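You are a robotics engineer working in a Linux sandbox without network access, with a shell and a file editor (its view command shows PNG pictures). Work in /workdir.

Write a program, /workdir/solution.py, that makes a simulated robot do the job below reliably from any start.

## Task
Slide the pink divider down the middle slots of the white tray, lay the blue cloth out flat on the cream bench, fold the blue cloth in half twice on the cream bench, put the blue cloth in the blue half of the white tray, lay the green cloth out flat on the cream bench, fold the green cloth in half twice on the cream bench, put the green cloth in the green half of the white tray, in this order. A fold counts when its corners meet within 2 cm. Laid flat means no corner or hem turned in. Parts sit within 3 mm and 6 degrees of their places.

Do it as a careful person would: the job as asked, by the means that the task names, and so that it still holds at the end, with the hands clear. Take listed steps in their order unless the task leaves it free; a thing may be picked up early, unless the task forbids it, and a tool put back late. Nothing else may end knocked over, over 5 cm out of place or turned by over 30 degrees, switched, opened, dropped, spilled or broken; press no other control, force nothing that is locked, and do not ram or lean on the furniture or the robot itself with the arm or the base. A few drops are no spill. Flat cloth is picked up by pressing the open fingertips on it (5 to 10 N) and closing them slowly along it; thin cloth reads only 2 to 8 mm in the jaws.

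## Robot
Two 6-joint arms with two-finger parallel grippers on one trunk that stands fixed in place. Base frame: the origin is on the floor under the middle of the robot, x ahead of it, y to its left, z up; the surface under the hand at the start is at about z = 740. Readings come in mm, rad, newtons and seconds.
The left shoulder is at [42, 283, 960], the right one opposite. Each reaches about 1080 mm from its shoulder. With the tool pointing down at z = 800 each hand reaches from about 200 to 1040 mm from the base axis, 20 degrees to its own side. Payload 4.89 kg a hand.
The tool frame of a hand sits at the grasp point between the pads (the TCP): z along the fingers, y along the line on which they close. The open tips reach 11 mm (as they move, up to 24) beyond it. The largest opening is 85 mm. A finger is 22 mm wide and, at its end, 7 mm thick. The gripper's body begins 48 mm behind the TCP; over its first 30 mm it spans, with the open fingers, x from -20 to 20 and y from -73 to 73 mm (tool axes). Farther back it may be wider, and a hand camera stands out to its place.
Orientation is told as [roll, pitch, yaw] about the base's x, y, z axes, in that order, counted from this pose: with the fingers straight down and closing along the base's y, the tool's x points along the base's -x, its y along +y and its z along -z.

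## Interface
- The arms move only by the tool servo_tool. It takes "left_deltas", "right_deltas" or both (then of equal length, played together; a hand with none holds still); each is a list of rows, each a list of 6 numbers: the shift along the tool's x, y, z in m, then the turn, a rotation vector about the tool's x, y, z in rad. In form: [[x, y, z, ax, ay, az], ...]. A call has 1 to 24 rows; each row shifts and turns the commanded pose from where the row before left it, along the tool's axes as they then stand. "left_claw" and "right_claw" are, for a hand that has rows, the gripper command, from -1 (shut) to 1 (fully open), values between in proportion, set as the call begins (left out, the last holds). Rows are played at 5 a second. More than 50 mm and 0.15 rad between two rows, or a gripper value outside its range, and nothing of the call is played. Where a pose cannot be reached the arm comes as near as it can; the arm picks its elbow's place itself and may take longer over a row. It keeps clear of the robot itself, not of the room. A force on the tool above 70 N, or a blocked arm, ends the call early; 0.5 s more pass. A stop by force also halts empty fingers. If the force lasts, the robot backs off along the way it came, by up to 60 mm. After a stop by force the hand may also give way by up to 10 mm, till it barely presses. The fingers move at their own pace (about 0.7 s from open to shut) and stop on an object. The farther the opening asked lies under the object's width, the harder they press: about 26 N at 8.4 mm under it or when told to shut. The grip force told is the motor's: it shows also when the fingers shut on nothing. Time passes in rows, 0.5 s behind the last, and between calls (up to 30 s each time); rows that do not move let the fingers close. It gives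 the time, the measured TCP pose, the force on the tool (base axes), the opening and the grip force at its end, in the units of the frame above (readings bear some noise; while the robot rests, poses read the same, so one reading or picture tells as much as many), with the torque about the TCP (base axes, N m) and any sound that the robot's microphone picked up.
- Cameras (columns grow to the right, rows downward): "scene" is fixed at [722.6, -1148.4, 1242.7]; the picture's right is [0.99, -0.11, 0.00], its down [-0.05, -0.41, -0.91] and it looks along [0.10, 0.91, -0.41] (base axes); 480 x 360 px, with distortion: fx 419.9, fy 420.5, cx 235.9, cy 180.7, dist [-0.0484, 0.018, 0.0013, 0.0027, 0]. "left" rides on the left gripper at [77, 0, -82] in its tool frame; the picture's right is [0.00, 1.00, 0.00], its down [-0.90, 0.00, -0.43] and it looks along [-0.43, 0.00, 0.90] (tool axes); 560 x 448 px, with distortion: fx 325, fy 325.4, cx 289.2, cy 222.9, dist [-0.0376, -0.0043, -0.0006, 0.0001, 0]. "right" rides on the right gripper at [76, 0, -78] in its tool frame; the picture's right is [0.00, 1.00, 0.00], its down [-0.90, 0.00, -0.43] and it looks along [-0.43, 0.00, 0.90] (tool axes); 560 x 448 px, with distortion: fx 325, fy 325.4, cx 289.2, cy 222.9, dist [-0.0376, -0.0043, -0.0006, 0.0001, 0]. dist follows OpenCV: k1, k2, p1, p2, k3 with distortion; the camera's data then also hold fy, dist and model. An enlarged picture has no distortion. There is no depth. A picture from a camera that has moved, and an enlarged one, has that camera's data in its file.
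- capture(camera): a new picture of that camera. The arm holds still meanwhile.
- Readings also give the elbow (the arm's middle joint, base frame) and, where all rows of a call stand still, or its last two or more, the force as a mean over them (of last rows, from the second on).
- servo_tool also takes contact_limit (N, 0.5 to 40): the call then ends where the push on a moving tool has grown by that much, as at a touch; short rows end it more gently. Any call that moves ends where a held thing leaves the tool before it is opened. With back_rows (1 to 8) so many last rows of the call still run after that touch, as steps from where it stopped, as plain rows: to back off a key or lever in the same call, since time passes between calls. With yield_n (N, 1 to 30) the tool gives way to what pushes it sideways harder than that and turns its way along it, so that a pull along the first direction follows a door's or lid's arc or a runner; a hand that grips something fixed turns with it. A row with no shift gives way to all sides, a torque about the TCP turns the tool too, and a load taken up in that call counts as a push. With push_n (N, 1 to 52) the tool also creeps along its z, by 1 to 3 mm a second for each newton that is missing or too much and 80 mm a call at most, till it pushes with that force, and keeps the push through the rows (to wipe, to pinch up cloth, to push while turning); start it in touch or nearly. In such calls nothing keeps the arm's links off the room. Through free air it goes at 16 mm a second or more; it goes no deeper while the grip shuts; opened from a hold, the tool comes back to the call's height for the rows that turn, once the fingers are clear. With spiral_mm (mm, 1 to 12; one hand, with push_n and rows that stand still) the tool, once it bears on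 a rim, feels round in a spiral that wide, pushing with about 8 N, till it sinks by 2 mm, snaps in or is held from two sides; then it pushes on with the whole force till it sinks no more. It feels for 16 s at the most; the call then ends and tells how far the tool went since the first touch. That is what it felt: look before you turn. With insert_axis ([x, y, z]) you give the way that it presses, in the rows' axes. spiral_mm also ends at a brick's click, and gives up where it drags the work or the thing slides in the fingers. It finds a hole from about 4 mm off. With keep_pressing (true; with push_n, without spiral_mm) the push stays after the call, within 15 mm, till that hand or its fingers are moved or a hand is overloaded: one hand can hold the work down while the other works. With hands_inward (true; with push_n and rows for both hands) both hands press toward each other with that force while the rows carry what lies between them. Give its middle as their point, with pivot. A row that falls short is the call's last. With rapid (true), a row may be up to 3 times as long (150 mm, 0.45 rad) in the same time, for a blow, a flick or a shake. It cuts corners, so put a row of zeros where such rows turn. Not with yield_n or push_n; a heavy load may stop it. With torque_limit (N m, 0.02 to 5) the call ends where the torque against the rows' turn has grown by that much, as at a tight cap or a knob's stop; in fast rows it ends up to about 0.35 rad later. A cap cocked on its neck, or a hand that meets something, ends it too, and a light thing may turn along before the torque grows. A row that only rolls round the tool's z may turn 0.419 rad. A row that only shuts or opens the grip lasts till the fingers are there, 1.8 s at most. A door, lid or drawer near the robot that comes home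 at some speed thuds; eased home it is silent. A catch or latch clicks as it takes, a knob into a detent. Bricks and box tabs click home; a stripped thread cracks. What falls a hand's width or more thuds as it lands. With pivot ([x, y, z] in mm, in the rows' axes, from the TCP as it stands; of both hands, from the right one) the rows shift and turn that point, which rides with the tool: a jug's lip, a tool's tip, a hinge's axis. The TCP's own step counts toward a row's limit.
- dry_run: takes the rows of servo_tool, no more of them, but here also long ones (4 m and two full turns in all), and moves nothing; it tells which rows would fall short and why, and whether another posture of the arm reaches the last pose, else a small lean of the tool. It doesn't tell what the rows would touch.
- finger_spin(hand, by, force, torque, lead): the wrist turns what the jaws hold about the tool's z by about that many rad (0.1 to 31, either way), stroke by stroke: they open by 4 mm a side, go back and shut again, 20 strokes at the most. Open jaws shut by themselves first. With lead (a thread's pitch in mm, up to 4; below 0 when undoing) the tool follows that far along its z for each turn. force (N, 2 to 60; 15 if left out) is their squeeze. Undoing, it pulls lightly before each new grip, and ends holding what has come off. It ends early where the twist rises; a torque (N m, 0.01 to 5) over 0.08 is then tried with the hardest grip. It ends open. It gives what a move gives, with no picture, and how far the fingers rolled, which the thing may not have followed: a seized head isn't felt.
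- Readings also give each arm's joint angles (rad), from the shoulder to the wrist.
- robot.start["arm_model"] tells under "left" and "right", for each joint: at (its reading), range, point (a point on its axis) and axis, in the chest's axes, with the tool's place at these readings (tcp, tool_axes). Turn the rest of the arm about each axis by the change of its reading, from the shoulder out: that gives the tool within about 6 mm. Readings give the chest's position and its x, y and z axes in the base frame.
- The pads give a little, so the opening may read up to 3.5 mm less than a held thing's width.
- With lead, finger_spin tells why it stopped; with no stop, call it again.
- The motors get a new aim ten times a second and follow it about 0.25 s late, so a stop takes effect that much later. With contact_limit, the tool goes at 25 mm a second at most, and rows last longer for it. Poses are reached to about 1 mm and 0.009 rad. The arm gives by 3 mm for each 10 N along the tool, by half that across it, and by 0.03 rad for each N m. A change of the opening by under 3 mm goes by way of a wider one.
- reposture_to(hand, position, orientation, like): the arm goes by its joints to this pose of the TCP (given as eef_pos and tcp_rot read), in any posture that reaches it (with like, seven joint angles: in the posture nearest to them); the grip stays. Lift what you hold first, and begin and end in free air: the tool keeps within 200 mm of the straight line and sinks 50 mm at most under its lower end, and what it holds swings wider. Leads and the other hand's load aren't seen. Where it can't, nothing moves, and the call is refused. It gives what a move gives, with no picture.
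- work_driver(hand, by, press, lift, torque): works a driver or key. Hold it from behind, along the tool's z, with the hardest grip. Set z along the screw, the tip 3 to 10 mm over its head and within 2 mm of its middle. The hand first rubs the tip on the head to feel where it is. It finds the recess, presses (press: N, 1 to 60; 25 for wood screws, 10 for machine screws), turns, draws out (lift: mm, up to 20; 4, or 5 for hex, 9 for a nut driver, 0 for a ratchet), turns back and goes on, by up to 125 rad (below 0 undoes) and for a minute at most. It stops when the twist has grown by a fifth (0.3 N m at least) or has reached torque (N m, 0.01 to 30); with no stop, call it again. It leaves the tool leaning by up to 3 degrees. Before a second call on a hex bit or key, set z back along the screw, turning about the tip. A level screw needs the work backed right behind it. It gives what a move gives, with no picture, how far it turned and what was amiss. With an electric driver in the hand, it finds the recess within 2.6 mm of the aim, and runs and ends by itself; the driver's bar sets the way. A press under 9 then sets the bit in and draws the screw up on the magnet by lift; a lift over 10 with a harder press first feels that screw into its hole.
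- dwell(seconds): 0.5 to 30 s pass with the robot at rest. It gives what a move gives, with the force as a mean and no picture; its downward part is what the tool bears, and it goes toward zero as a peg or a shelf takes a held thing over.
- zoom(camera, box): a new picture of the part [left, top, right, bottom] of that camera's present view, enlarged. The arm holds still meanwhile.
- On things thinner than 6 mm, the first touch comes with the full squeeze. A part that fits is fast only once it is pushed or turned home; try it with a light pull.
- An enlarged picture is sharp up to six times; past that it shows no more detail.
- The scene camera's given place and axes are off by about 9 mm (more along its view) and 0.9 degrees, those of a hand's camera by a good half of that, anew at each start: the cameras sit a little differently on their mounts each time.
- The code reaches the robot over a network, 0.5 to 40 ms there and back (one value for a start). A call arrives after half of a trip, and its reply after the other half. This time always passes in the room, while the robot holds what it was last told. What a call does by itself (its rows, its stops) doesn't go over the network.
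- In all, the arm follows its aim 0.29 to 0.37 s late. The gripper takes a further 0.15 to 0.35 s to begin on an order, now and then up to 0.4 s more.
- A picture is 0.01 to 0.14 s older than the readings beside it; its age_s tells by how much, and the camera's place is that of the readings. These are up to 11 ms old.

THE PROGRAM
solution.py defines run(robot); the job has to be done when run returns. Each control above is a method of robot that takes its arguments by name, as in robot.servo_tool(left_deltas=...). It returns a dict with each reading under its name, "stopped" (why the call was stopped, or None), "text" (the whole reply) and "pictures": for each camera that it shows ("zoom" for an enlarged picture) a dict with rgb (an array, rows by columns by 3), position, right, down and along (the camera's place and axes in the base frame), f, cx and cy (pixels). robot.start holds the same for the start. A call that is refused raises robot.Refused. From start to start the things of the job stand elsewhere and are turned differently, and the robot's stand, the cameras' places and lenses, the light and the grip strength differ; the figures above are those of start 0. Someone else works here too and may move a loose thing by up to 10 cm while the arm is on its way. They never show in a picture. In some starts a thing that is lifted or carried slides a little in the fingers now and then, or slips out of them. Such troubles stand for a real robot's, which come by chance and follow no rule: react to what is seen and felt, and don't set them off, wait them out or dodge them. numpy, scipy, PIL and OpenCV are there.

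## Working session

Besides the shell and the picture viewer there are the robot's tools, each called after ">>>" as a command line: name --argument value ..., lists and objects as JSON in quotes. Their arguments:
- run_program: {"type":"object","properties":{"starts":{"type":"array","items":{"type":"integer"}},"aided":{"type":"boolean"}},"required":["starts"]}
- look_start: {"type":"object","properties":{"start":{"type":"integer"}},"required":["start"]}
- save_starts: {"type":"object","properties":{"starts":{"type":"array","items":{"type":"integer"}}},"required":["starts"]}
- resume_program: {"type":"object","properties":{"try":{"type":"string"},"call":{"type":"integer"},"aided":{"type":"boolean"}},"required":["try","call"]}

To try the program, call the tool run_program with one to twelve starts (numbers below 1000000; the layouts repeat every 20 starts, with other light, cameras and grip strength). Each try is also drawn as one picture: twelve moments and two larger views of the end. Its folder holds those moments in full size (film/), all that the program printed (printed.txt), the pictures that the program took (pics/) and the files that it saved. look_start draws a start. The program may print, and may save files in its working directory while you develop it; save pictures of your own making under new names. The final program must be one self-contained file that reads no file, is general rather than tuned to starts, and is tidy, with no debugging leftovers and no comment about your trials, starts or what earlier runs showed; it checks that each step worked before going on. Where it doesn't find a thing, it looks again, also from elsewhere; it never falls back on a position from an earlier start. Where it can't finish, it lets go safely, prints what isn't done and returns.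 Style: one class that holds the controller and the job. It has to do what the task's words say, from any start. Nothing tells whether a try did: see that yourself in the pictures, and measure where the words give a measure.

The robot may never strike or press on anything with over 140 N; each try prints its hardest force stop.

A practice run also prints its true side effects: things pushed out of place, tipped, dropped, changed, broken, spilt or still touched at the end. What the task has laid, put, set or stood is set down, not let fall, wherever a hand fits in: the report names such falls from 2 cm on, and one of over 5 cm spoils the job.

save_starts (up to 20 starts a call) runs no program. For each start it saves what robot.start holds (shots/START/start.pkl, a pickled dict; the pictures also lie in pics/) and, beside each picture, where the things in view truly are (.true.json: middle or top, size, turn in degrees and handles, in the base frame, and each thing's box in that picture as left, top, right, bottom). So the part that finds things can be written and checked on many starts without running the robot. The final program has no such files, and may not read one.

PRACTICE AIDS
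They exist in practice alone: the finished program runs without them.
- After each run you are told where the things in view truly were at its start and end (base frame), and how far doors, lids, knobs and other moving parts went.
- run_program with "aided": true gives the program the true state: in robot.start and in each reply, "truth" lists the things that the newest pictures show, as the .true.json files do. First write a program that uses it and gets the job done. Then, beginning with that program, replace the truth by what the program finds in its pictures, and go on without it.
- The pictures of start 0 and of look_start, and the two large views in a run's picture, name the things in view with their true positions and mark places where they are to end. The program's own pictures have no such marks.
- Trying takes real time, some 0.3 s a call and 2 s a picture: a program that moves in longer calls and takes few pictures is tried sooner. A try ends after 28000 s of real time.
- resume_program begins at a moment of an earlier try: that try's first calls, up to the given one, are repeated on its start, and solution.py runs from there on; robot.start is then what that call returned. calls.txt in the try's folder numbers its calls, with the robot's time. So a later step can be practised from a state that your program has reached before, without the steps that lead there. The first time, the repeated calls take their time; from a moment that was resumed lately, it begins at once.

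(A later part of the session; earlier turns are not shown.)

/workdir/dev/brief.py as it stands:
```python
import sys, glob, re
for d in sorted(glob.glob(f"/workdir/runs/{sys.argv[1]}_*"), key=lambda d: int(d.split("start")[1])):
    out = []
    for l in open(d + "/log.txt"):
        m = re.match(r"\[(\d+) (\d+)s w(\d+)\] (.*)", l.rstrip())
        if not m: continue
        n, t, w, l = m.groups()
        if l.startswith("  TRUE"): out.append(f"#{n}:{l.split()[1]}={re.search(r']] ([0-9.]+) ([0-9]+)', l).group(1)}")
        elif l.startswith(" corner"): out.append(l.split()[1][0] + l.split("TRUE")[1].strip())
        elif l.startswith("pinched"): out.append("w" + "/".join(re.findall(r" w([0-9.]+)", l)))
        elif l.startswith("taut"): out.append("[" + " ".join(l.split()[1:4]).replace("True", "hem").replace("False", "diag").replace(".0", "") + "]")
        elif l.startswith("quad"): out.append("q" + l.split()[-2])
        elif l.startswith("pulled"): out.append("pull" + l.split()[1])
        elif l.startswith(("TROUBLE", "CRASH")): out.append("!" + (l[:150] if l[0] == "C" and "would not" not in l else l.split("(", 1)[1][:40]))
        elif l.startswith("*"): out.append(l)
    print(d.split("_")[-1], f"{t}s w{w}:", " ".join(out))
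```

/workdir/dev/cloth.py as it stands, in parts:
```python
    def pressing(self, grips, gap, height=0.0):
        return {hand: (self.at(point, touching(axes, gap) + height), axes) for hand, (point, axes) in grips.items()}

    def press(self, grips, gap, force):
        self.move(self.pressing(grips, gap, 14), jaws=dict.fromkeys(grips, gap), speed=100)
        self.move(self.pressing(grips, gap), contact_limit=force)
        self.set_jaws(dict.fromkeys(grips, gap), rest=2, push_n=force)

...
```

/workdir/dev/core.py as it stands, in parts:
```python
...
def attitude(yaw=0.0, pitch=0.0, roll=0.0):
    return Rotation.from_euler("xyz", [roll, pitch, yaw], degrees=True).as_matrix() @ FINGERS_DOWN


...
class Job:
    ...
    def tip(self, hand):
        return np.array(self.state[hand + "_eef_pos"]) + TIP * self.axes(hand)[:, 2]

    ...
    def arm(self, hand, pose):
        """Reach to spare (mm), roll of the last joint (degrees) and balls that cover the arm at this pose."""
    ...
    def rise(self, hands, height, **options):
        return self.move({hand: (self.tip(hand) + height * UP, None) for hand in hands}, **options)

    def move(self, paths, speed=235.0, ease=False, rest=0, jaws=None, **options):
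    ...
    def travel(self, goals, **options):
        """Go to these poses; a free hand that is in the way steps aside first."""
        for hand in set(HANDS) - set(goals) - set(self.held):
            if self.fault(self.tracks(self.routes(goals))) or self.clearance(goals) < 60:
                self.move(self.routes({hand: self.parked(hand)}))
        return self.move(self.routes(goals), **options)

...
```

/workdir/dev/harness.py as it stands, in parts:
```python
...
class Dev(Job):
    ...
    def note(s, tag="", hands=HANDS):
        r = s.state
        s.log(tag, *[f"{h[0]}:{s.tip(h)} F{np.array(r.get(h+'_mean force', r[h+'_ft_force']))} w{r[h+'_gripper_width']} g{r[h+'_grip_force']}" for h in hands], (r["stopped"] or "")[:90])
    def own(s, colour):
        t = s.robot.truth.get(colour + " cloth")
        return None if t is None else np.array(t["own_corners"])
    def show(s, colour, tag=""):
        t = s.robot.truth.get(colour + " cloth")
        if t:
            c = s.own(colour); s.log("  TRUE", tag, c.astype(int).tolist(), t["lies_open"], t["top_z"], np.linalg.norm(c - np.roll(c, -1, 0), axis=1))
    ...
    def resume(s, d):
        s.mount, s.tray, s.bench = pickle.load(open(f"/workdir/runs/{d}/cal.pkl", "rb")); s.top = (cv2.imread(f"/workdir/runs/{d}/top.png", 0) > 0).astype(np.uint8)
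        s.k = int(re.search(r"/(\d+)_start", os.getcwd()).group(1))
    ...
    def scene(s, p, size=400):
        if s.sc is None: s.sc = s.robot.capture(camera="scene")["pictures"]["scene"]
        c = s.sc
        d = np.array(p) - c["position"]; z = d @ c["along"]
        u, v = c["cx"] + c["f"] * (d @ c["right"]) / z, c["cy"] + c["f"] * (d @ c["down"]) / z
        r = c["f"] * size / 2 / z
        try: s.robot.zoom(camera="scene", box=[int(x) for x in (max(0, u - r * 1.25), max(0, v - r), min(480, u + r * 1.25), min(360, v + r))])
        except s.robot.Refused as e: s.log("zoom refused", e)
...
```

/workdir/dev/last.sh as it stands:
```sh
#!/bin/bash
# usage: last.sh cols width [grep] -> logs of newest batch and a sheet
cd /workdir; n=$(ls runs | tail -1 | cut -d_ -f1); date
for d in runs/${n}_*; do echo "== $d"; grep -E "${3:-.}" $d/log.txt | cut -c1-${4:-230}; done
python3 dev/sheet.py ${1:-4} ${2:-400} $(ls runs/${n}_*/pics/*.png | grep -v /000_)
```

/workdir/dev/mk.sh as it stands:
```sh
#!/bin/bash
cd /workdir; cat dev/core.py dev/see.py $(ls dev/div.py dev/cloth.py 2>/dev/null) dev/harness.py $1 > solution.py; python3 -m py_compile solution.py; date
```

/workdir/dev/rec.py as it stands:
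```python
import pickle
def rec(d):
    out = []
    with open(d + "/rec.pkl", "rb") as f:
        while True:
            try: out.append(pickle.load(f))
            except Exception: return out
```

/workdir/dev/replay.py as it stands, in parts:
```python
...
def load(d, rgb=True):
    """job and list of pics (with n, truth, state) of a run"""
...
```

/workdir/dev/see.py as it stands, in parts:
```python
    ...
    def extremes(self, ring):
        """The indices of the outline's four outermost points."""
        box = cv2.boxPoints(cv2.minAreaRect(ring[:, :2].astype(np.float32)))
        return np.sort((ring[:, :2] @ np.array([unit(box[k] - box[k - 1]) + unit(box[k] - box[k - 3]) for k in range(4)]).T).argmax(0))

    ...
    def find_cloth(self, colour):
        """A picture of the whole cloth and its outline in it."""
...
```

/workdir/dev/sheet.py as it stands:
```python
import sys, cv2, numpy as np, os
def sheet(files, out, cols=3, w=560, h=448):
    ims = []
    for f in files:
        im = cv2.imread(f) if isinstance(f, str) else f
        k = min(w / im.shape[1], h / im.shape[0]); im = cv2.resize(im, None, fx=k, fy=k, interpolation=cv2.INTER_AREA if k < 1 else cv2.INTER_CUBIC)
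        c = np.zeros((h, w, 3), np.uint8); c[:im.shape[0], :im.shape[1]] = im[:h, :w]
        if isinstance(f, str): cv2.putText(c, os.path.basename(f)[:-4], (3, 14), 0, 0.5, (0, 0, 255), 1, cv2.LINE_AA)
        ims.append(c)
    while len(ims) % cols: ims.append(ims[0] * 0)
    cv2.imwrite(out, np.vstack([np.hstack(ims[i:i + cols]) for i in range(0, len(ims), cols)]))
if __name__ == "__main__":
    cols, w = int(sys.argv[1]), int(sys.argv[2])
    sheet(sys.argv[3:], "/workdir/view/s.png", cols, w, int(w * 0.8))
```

```bash
cd /workdir; python3 dev/plans.py '025_*' 'look' 8 240; python3 dev/brief.py 025
```

```text
start0 339s w996: #22:look=0.31 q34.2 lc3:2 w1.6 #35:next=0.44 rc1:75 w5.8 !'the cloth slipped from the fingers') #56:look=0.38 q30.1 rc1:71 w3.0 lc3:1 w1.9 [232 hem -1] *hung [100 232] *brush1 [103 233] *brush-1 [ 98 233] #86:look=0.61 q27.3 lc3:0 w6.2 rc2:2 w5.2 [210 hem 1] *hung [337 270] *brush1 [343 266] *brush-1 [348 267] #117:look=0.79 q19.4 pull13 pull23 #131:look=0.86 q17.5 rc2:3 w2.5 lc3:1 w4.8 [197 hem 1] *hung [336 287] *brush1 [340 278] *brush-1 [343 299] #159:look=0.87 q22.5 pull12 pull23 q12.9 #173:look=0.92 !'the blue cloth would not lie flat')
start1 137s w352: #22:look=0.31 q34.7 lc3:1 w1.7 #35:next=0.47 rc0:49 w1.9 [212 hem 1] *hung [286 249] *shaken [286 271] *brush1 [289 240] *brush-1 [279 221] #58:look=0.92 q5.0 pull10 pull11 #74:look=0.99 q3.2
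start2 383s w1148: #22:look=0.31 q31.8 lc3:2 w1.7 #35:next=0.38 rc0:46 w5.3 [217 hem 1] *hung [182 208] *shaken [181 212] #56:look=0.62 q12.2 rc1:47 w4.7 lc0:3 w2.4 [135 hem -1] *hung [293 259] *shaken [291 254] #85:look=0.63 q17.9 lc0:3 w2.3 #98:next=0.43 !'no second corner shows') #102:look=0.45 qinf lc2:2 w2.2 #116:next=0.37 rc1:45 w5.0 !'the cloth slipped from the fingers') #131:look=0.36 qinf lc1:46 w2.2 #144:next=0.38 rc0:91 w1.9 [209 hem 1] *hung [223 248] *shaken [229 253] #165:look=0.56 q23.8 rc3:1 w1.3 lc2:0 w1.7 [210 hem -1] *hung [347 297] *shaken [352 305] q19.2 #194:look=0.92 !'the blue cloth would not lie flat')
start4 278s w753: #22:look=0.31 q36.1 lc3:2 w1.6 #35:next=0.38 rc0:41 w1.9 [214 hem 1] *hung [188 215] *brush1 [190 215] *brush-1 [185 221] #57:look=0.62 q12.3 lc3:1 w1.9 rc0:2 w2.1 [195 hem -1] *hung [327 286] *brush1 [325 268] *brush-1 [324 283] #88:look=0.82 q21.0 pull12 pull19 #102:look=0.84 q21.2 lc0:4 w2.0 !'the hands would meet') #113:look=0.79 q21.6 pull15 pull17 #127:look=0.86 q20.7 lc3:0 w1.9 rc0:3 w2.0 [191 hem -1] *hung [310 308] *brush1 [311 310] *brush-1 [301 308] q11.5 #155:look=0.8 !'the blue cloth would not lie flat')
start6 289s w818: #22:look=0.31 q35.6 lc3:3 w5.6 #35:next=0.38 rc1:80 w6.5 [247 hem -1] *hung [ 95 254] *shaken [ 87 259] #56:look=0.58 q15.3 rc1:17 w3.9 lc2:1 w2.2 [171 hem 1] *hung [308 286] *shaken [305 284] #85:look=0.58 q25.1 lc2:1 w2.2 rc1:13 w3.4 [169 hem 1] *hung [312 269] *shaken [308 269] #113:look=0.7 q22.4 pull17 pull23 #127:look=0.87 q24.3 rc1:16 w1.6 !'the corner could not be picked up') #141:look=0.81 q26.5 pull12 pull23 q18.9 #155:look=0.92 !'the blue cloth would not lie flat')
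start7 496s w1922: #22:look=0.31 q32.1 lc3:2 w1.0 #35:next=0.4 rc1:67 w2.0 !'the cloth slipped from the fingers') #56:look=0.41 q34.8 lc2:66 w4.5 #70:next=0.51 rc1:63 w6.8 [157 hem 1] *hung [198 199] *shaken [202 199] *brush1 [198 197] *brush-1 [195 199] #93:look=0.52 q20.4 lc3:2 w1.5 #106:next=0.43 rc0:88 w2.6 [155 hem -1] *hung [130  92] *shaken [138  71] !'the cloth slipped from the fingers') #131:look=0.34 q38.3 lc2:16 w2.0 #145:next=0.28 rc1:27 w4.0 [172 hem 1] *hung [240 143] *shaken [251 172] *brush1 [244 166] *brush-1 [244 167] #168:look=0.51 q29.6 lc2:71 w3.1 #183:next=0.22 rc1:36 w2.0 [188 hem -1] *hung [237  73] *shaken [240  91] *brush1 [231  87] *brush-1 [231  88] #206:look=0.37 q36.5 lc2:57 w2.9 #219:next=0.31 rc0:66 w2.3 [199 hem 1] *hung [262 154] *shaken [265 170] *brush1 [253 170] *brush-1 [259 171] q43.4 #242:look=0.39 !'the blue cloth would not lie flat')
start8 290s w789: #22:look=0.31 q29.9 lc3:1 w1.6 #35:next=0.43 !'no second corner shows') #39:look=0.43 qinf lc3:2 w2.3 #52:next=0.46 rc2:32 w8.0 [211 hem 1] *hung [273 249] *brush1 [278 247] *brush-1 [275 244] #74:look=0.74 q28.5 pull23 pull23 #88:look=0.78 q14.2 rc1:2 w0.0 rc1:2 w3.7 !'the corner could not be picked up') #112:look=0.78 q8.9 pull17 pull23 #126:look=0.81 q11.9 rc1:2 w4.1 lc0:0 w2.1 [197 hem -1] *hung [317 293] *brush1 [330 288] *brush-1 [324 288] q16.5 #156:look=0.76 !'the blue cloth would not lie flat')
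start9 412s w1353: #22:look=0.31 q30.6 lc3:1 w1.7 #35:next=0.34 rc0:41 w3.1 [220 hem 1] *hung [ 74 264] *shaken [ 73 258] *brush1 [ 75 255] *brush-1 [ 74 255] #58:look=0.36 qinf lc1:1 w1.1 !'the cloth slipped from the fingers') #78:look=0.31 q54.9 rc3:59 w0.0 rc3:58 w0.0 rc3:51 w8.9 #111:next=0.4 lc0:108 w5.1 [191 hem 1] *hung [201 252] *shaken [208 250] *brush1 [207 256] *brush-1 [209 258] #134:look=0.5 q28.2 rc3:41 w3.2 lc0:99 w2.7 [188 hem 1] *hung [229 193] *shaken [228 197] *brush1 [230 187] *brush-1 [228 185] #163:look=0.48 q23.8 rc2:2 w1.8 lc1:0 w0.0 lc1:1 w12.4 [207 hem -1] *hung [340 318] *shaken [342 322] *brush1 [339 316] *brush-1 [342 321] #204:look=0.85 q18.1 pull11 pull13 q9.1 #218:look=0.99 !'the blue cloth would not lie flat')
```

View /workdir/view/s.png

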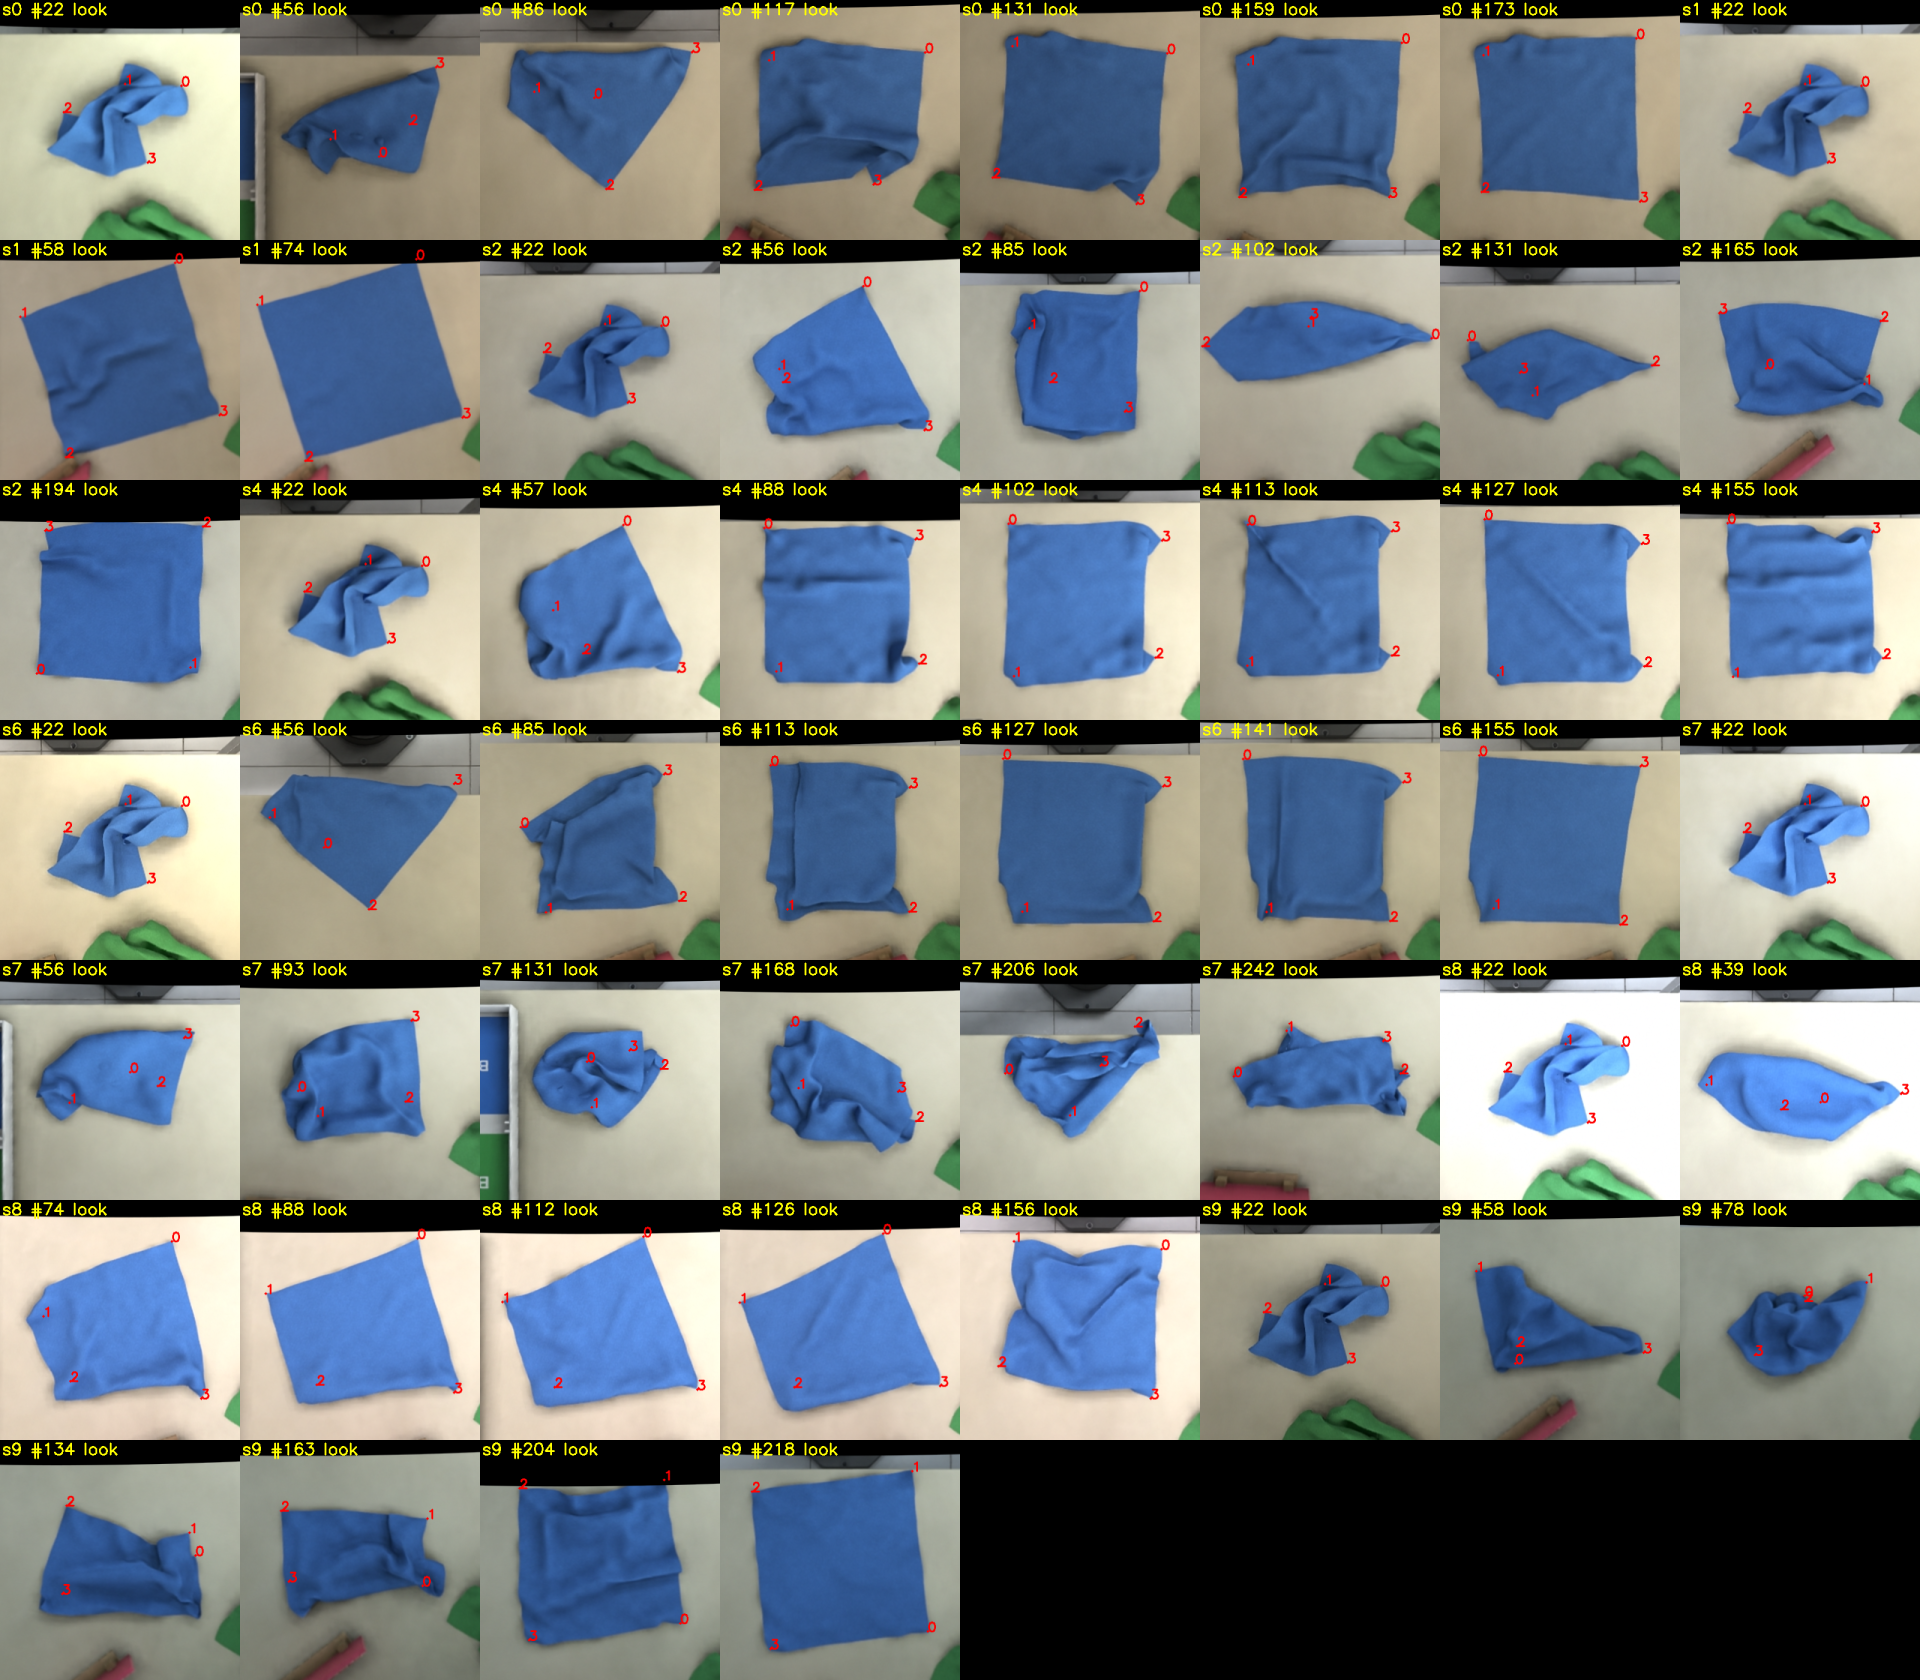

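```bash
cd /workdir; cat > dev/f5.py <<'E'
def main(s):
    s.resume("025_start8"); col = "blue"
    pic, ring = s.find_cloth(col); s.show(col, "look"); c = s.own(col)
    tips = ring[s.extremes(ring)]; m = tips.mean(0); h = "right"
    turn = 175
    yaw = min(range(-180, 180, 5), key=lambda y: max(abs(r) for r in np.unwrap([s.arm(h, (m, attitude(y + k * turn / 4)))[1] for k in range(5)], period=360)))
    g = {h: (m, attitude(yaw))}
    s.travel(s.pressing(g, 80, 40), jaws={h: 80}); s.press(g, 80, 6); s.note("pressed", [h])
    z = s.tip(h)[2]
    s.move({h: [([600, -30, z], None)] + [(None, attitude(yaw + k * turn / 4)) for k in range(1, 5)]}, speed=60, push_n=6); s.note("turned", [h]); s.show(col); s.scene(s.tip(h), 400)
    s.move({h: ([480, -30, z], None)}, speed=60, push_n=6, rest=5); s.note("over", [h]); s.show(col); s.scene(s.tip(h), 300)
    s.move({h: ([640, -30, z], None)}, speed=60, push_n=6); s.note("back", [h]); s.show(col); s.scene(s.tip(h), 400)
    s.rise([h], 60)
    s.find_cloth(col); s.show(col, "look")
E
dev/mk.sh dev/f5.py
```

```text
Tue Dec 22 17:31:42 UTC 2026
```

>>> resume_program --try "025_start8" --call 88 --aided true

```text
start 8: the program ran to its end; ended at 200 s after 21 calls; force stops 0; side effects: none; picture: runs/029_start8/film.png
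truly, at the start (base frame, mm): pink divider middle [887.0, -18.0, 769.0], turned -70.0 degrees; blue cloth middle [591.0, 192.0, 758.0], its own corners [[541.0, 290.0, 742.0], [538.0, 196.0, 741.0], [584.0, 94.0, 741.0], [669.0, 233.0, 742.0]], 31% lying open; cream bench top [768.0, -76.0, 740.0], turned -90.0 degrees; blue half of the white tray top [582.0, -386.0, 743.0], turned -90.0 degrees; green cloth middle [808.0, 245.0, 755.0], its own corners [[793.0, 214.0, 745.0], [809.0, 119.0, 741.0], [855.0, 172.0, 741.0], [855.0, 357.0, 741.0]], 37% lying open; green half of the white tray top [774.0, -386.0, 743.0], turned -90.0 degrees; white cloth tray middle [678.0, -386.0, 758.0], turned -90.0 degrees; wooden stand middle [887.0, -18.0, 749.0], turned -70.0 degrees
truly, at the end (base frame, mm): pink divider middle [887.0, -18.0, 769.0], turned -70.0 degrees; blue cloth middle [592.0, -29.0, 741.0], its own corners [[735.0, -157.0, 743.0], [713.0, 115.0, 741.0], [446.0, 91.0, 751.0], [464.0, -170.0, 741.0]], 95% lying open; cream bench top [768.0, -76.0, 740.0], turned -90.0 degrees; blue half of the white tray top [582.0, -386.0, 743.0], turned -90.0 degrees; green cloth middle [808.0, 245.0, 755.0], its own corners [[793.0, 214.0, 745.0], [809.0, 119.0, 741.0], [855.0, 172.0, 741.0], [855.0, 357.0, 741.0]], 37% lying open; green half of the white tray top [774.0, -386.0, 743.0], turned -90.0 degrees; orange club t-shirt middle [671.0, 648.0, 785.0], its own corners (two of the hem, then the upper outer ends) [[630.0, 577.0, 742.0], [656.0, 616.0, 741.0], [789.0, 590.0, 745.0], [702.0, 583.0, 744.0]], the middle of its top edge [697.0, 646.0, 841.0], 14% lying open; wooden stand middle [887.0, -18.0, 749.0], turned -70.0 degrees
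```

```bash
cd /workdir; dev/last.sh 3 500
```

```text
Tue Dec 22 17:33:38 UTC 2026
== runs/029_start8
[4 173s w8]   TRUE look [[506, 26, 743], [598, -227, 741], [750, -142, 758], [763, 87, 741]] 0.78 762.0 [269.2 175.  230.  264.1]
[8 179s w19] pressed r:[659.1 -69.  729.6] F[-0.1 -0.   5.3] w81.2 g2.6 
[10 186s w45] turned r:[599.5 -30.  729.4] F[-0.1  0.4  4.9] w81.0 g2.3 
[10 186s w45]   TRUE  [[716, -160, 744], [703, 103, 741], [534, 63, 758], [448, -144, 741]] 0.76 762.0 [263.3 174.5 224.8 268.5]
[13 189s w56] over r:[481.8 -29.9 728.7] F[0.9 0.2 5.3] w81.3 g3.4 
[13 189s w56]   TRUE  [[608, -152, 743], [573, 115, 741], [457, 86, 600], [455, -174, 628]] 0.54 750.0 [269.3 184.9 261.5 192.7]
[15 193s w68] back r:[637.9 -29.6 729.2] F[-1.1 -0.5  6.9] w81.3 g3.0 
[15 193s w68]   TRUE  [[735, -157, 743], [712, 115, 741], [446, 90, 750], [464, -170, 741]] 0.95 751.0 [273.  267.3 260.8 271.3]
[21 200s w82]   TRUE look [[735, -157, 743], [713, 115, 741], [446, 91, 751], [464, -170, 741]] 0.95 751.0 [272.9 268.3 261.8 271.3]
```

View /workdir/view/s.png

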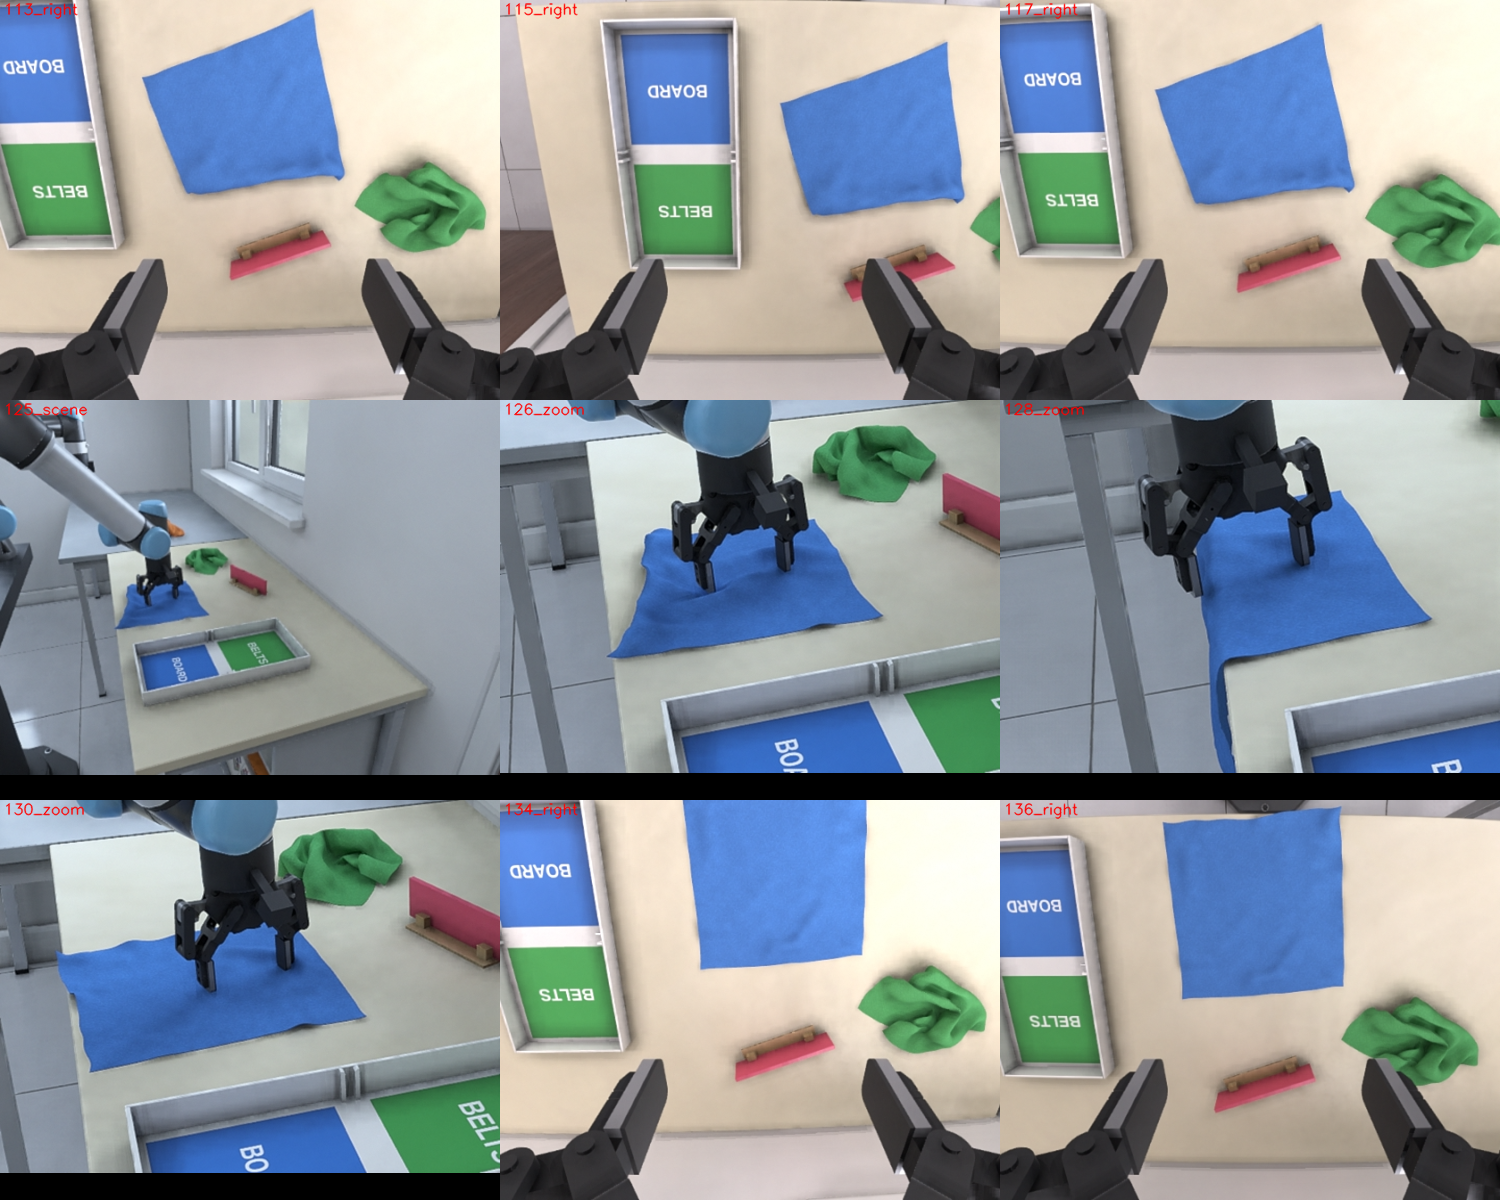

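```bash
cd /workdir; cat dev/replay.py dev/fake.py; python3 - <<'E'
import cv2, numpy as np, glob
for f in sorted(glob.glob('/workdir/runs/02[345]_*/top.png')):
    t = cv2.imread(f, 0) > 0
    print(f.split('/')[-2], [int(t[:, y + 750].argmax() + 250) for y in (-300, -200, -100, 0, 100, 200, 300, 400)], np.flatnonzero(t[300])[[0, -1]] - 750)
E
python3 - <<'E'
import json, glob
for f in sorted(glob.glob('/workdir/shots/*/pics/000_scene.true.json'), key=lambda f: int(f.split('/')[3]))[:20]:
    t = json.load(open(f)); t = t if isinstance(t, list) else t.get('things', t)
    print(f.split('/')[3], [(x['name'][:12], x.get('centre'), x.get('yaw'), x.get('size')) for x in t if 'stand' in x['name']], [x['own_corners'] for x in t if x['name'] in ('blue cloth',)])
E
```

```text
import sys, glob, json, pickle, cv2, numpy as np
sys.path.insert(0, '/workdir/dev'); sys.path.insert(0, '/workdir')
from rec import rec
import solution as S
class R0:
    Refused = Exception
    def __init__(s, st): s.start = st
def load(d, rgb=True):
    """job and list of pics (with n, truth, state) of a run"""
    R = rec(d); j = S.Job(R0(R[0][3])); out = []; truth = {}
    caps = [r for r in R if r[1] == "capture" and r[2]["camera"] != "scene"]
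    files = sorted((f for f in glob.glob(d + "/pics/*.png") if f.endswith(("left.png", "right.png"))), key=lambda f: int(f.split("/")[-1].split("_")[0]))
    pos = [json.load(open(f[:-4] + ".json"))["position"] for f in files]; k = 0
    for n, name, kw, r, pics in R:
        for t in r.get("truth") or []: truth[t["name"]] = t
        if "left_eef_pos" in r: j.state = r
        if name == "capture" and kw["camera"] != "scene":
            h = kw["camera"]; o = S.OTHER[h]
            m = [i for i in range(k, len(files)) if np.abs(np.array(pos[i]) - pics[h]["position"]).max() < 0.06]
            if not m: continue
            k = m[0] + 1; f = files[m[0]]
            out.append(dict(pics[h], rgb=cv2.imread(f)[:, :, ::-1].copy() if rgb else None, hand=h, opening=j.opening(h), balls=j.arm(o, j.pose(o))[2], n=n, truth=dict(truth), state=j.state, file=f))
    try: j.mount, j.tray, j.bench = pickle.load(open(d + "/cal.pkl", "rb"))
    except Exception: pass
    return j, out
import numpy as np, pickle
from scipy.spatial.transform import Rotation
FD = np.diag([-1., 1, -1])
class Fake:
    class Refused(Exception): pass
    thick = 7.7
    def __init__(s, n=0):
        s.start = pickle.load(open(f"/workdir/shots/{n}/start.pkl", "rb")); s.st = dict(s.start, text="", stopped=None); s.t = 0
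    def servo_tool(s, **k):
        st = dict(s.st)
        for h in ("left", "right"):
            if h + "_deltas" not in k: continue
            p = np.array(st[h + "_eef_pos"], float); R = Rotation.from_euler("xyz", st[h + "_tcp_rot"]).as_matrix() @ FD
            for r in k[h + "_deltas"]:
                assert np.linalg.norm(r[:3]) <= .05 and np.linalg.norm(r[3:]) <= .15, r
                p = p + R @ r[:3] * 1000; R = R @ Rotation.from_rotvec(r[3:]).as_matrix()
            st[h + "_eef_pos"] = p; st[h + "_tcp_rot"] = Rotation.from_matrix(R @ FD).as_euler("xyz"); n = len(k[h + "_deltas"])
            if h + "_claw" in k: st[h + "_gripper_width"] = max(s.thick, (k[h + "_claw"] + 1) * 42.5)
        s.t += n * .2 + .5; st["time_s"] = s.t; s.st = st
        return st
    def capture(s, camera): return dict(s.st, pictures=s.start["pictures"])
023_start0 [452, 451, 450, 450, 450, 450, 451, 453] [-548  482]
023_start1 [455, 454, 454, 454, 454, 454, 454, 454] [-573  481]
023_start2 [457, 456, 455, 455, 454, 454, 454, 454] [-553  480]
023_start3 [455, 454, 452, 451, 450, 496, 559, 725] [-542  294]
023_start4 [454, 454, 454, 454, 454, 454, 454, 454] [-547  482]
023_start6 [399, 373, 369, 369, 368, 368, 367, 366] [-551  592]
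024_start0 [453, 452, 452, 451, 451, 450, 451, 453] [-543  478]
024_start1 [455, 454, 454, 454, 454, 454, 454, 454] [-570  481]
024_start2 [457, 456, 455, 455, 454, 454, 454, 454] [-550  480]
024_start3 [456, 455, 454, 454, 454, 496, 559, 725] [-545  294]
024_start4 [454, 454, 454, 454, 454, 454, 454, 454] [-545  482]
024_start5 [408, 388, 382, 382, 382, 382, 382, 382] [-548  485]
024_start6 [398, 373, 369, 369, 368, 367, 367, 366] [-555  595]
024_start7 [456, 455, 454, 454, 454, 456, 458, 460] [-511  482]
025_start0 [452, 451, 450, 450, 450, 450, 451, 453] [-550  479]
025_start1 [455, 454, 454, 454, 454, 454, 454, 454] [-570  481]
025_start2 [457, 456, 455, 455, 454, 454, 454, 454] [-553  480]
025_start4 [454, 454, 454, 454, 454, 454, 454, 454] [-545  482]
025_start6 [398, 372, 369, 369, 368, 368, 367, 366] [-550  593]
025_start7 [456, 455, 454, 454, 455, 458, 461, 464] [-543  482]
025_start8 [454, 454, 454, 454, 454, 465, 506, 551] [-554  399]
025_start9 [459, 458, 456, 455, 454, 454, 454, 454] [-547  478]
0 [] [[[541.0, 289.0, 742.0], [538.0, 195.0, 741.0], [585.0, 93.0, 741.0], [669.0, 233.0, 742.0]]]
1 [('wooden stand', [885.0, -176.0, 749.0], -54.0, [140.0, 50.0, 18.0])] [[[541.0, 289.0, 742.0], [538.0, 195.0, 741.0], [585.0, 93.0, 741.0], [669.0, 233.0, 742.0]]]
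2 [] [[[541.0, 289.0, 742.0], [538.0, 195.0, 741.0], [585.0, 93.0, 741.0], [669.0, 233.0, 742.0]]]
3 [('wooden stand', [910.0, -86.0, 749.0], -82.0, [140.0, 50.0, 18.0])] [[[541.0, 290.0, 742.0], [538.0, 196.0, 741.0], [584.0, 94.0, 741.0], [669.0, 233.0, 742.0]]]
4 [] [[[541.0, 290.0, 742.0], [538.0, 196.0, 741.0], [584.0, 94.0, 741.0], [669.0, 233.0, 742.0]]]
5 [] [[[541.0, 289.0, 742.0], [538.0, 195.0, 741.0], [585.0, 93.0, 741.0], [669.0, 233.0, 742.0]]]
6 [('wooden stand', [834.0, 20.0, 749.0], -71.0, [140.0, 50.0, 18.0])] [[[541.0, 290.0, 742.0], [538.0, 196.0, 741.0], [584.0, 94.0, 741.0], [669.0, 233.0, 742.0]]]
7 [('wooden stand', [902.0, -150.0, 749.0], -94.0, [140.0, 50.0, 18.0])] [[[541.0, 289.0, 742.0], [538.0, 195.0, 741.0], [585.0, 93.0, 741.0], [669.0, 233.0, 742.0]]]
8 [('wooden stand', [887.0, -18.0, 749.0], -70.0, [140.0, 50.0, 18.0])] [[[541.0, 290.0, 742.0], [538.0, 196.0, 741.0], [584.0, 94.0, 741.0], [669.0, 233.0, 742.0]]]
9 [] [[[541.0, 289.0, 742.0], [538.0, 195.0, 741.0], [585.0, 93.0, 741.0], [669.0, 233.0, 742.0]]]
10 [] [[[541.0, 289.0, 742.0], [538.0, 195.0, 741.0], [585.0, 93.0, 741.0], [669.0, 233.0, 742.0]]]
11 [] [[[541.0, 289.0, 742.0], [538.0, 195.0, 741.0], [585.0, 93.0, 741.0], [669.0, 233.0, 742.0]]]
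12 [('wooden stand', [897.0, -122.0, 749.0], -71.0, [140.0, 50.0, 18.0])] [[[541.0, 290.0, 742.0], [538.0, 196.0, 741.0], [584.0, 94.0, 741.0], [669.0, 233.0, 742.0]]]
13 [] [[[541.0, 289.0, 742.0], [538.0, 195.0, 741.0], [585.0, 93.0, 741.0], [669.0, 233.0, 742.0]]]
14 [('wooden stand', [899.0, -42.0, 749.0], -65.0, [140.0, 50.0, 18.0])] [[[541.0, 289.0, 742.0], [538.0, 195.0, 741.0], [585.0, 93.0, 741.0], [669.0, 233.0, 742.0]]]
15 [] [[[541.0, 290.0, 742.0], [538.0, 196.0, 741.0], [584.0, 94.0, 741.0], [669.0, 233.0, 742.0]]]
16 [] [[[541.0, 290.0, 742.0], [538.0, 196.0, 741.0], [584.0, 94.0, 741.0], [669.0, 233.0, 742.0]]]
17 [] [[[541.0, 289.0, 742.0], [538.0, 195.0, 741.0], [585.0, 93.0, 741.0], [669.0, 233.0, 742.0]]]
18 [('wooden stand', [857.0, 8.0, 749.0], -75.0, [140.0, 50.0, 18.0])] [[[541.0, 289.0, 742.0], [538.0, 195.0, 741.0], [585.0, 93.0, 741.0], [669.0, 233.0, 742.0]]]
19 [('wooden stand', [870.0, -97.0, 749.0], -83.0, [140.0, 50.0, 18.0])] [[[541.0, 289.0, 742.0], [538.0, 195.0, 741.0], [585.0, 93.0, 741.0], [669.0, 233.0, 742.0]]]
```

```bash
cd /workdir; cat > dev/t8.py <<'E'
import sys; sys.path.insert(0, '/workdir/dev')
from replay import *
from sheet import sheet
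ims = []
for d in ("024_start5", "024_start6", "024_start3", "025_start8"):
    j, pics = load("/workdir/runs/" + d)
    ims += [p["file"] for p in pics[7:10]] + [pics[0]["file"]]
sheet(ims, "/workdir/view/s.png", 4, 420, 336)
E
python3 dev/t8.py
```

```text
(no output)
```

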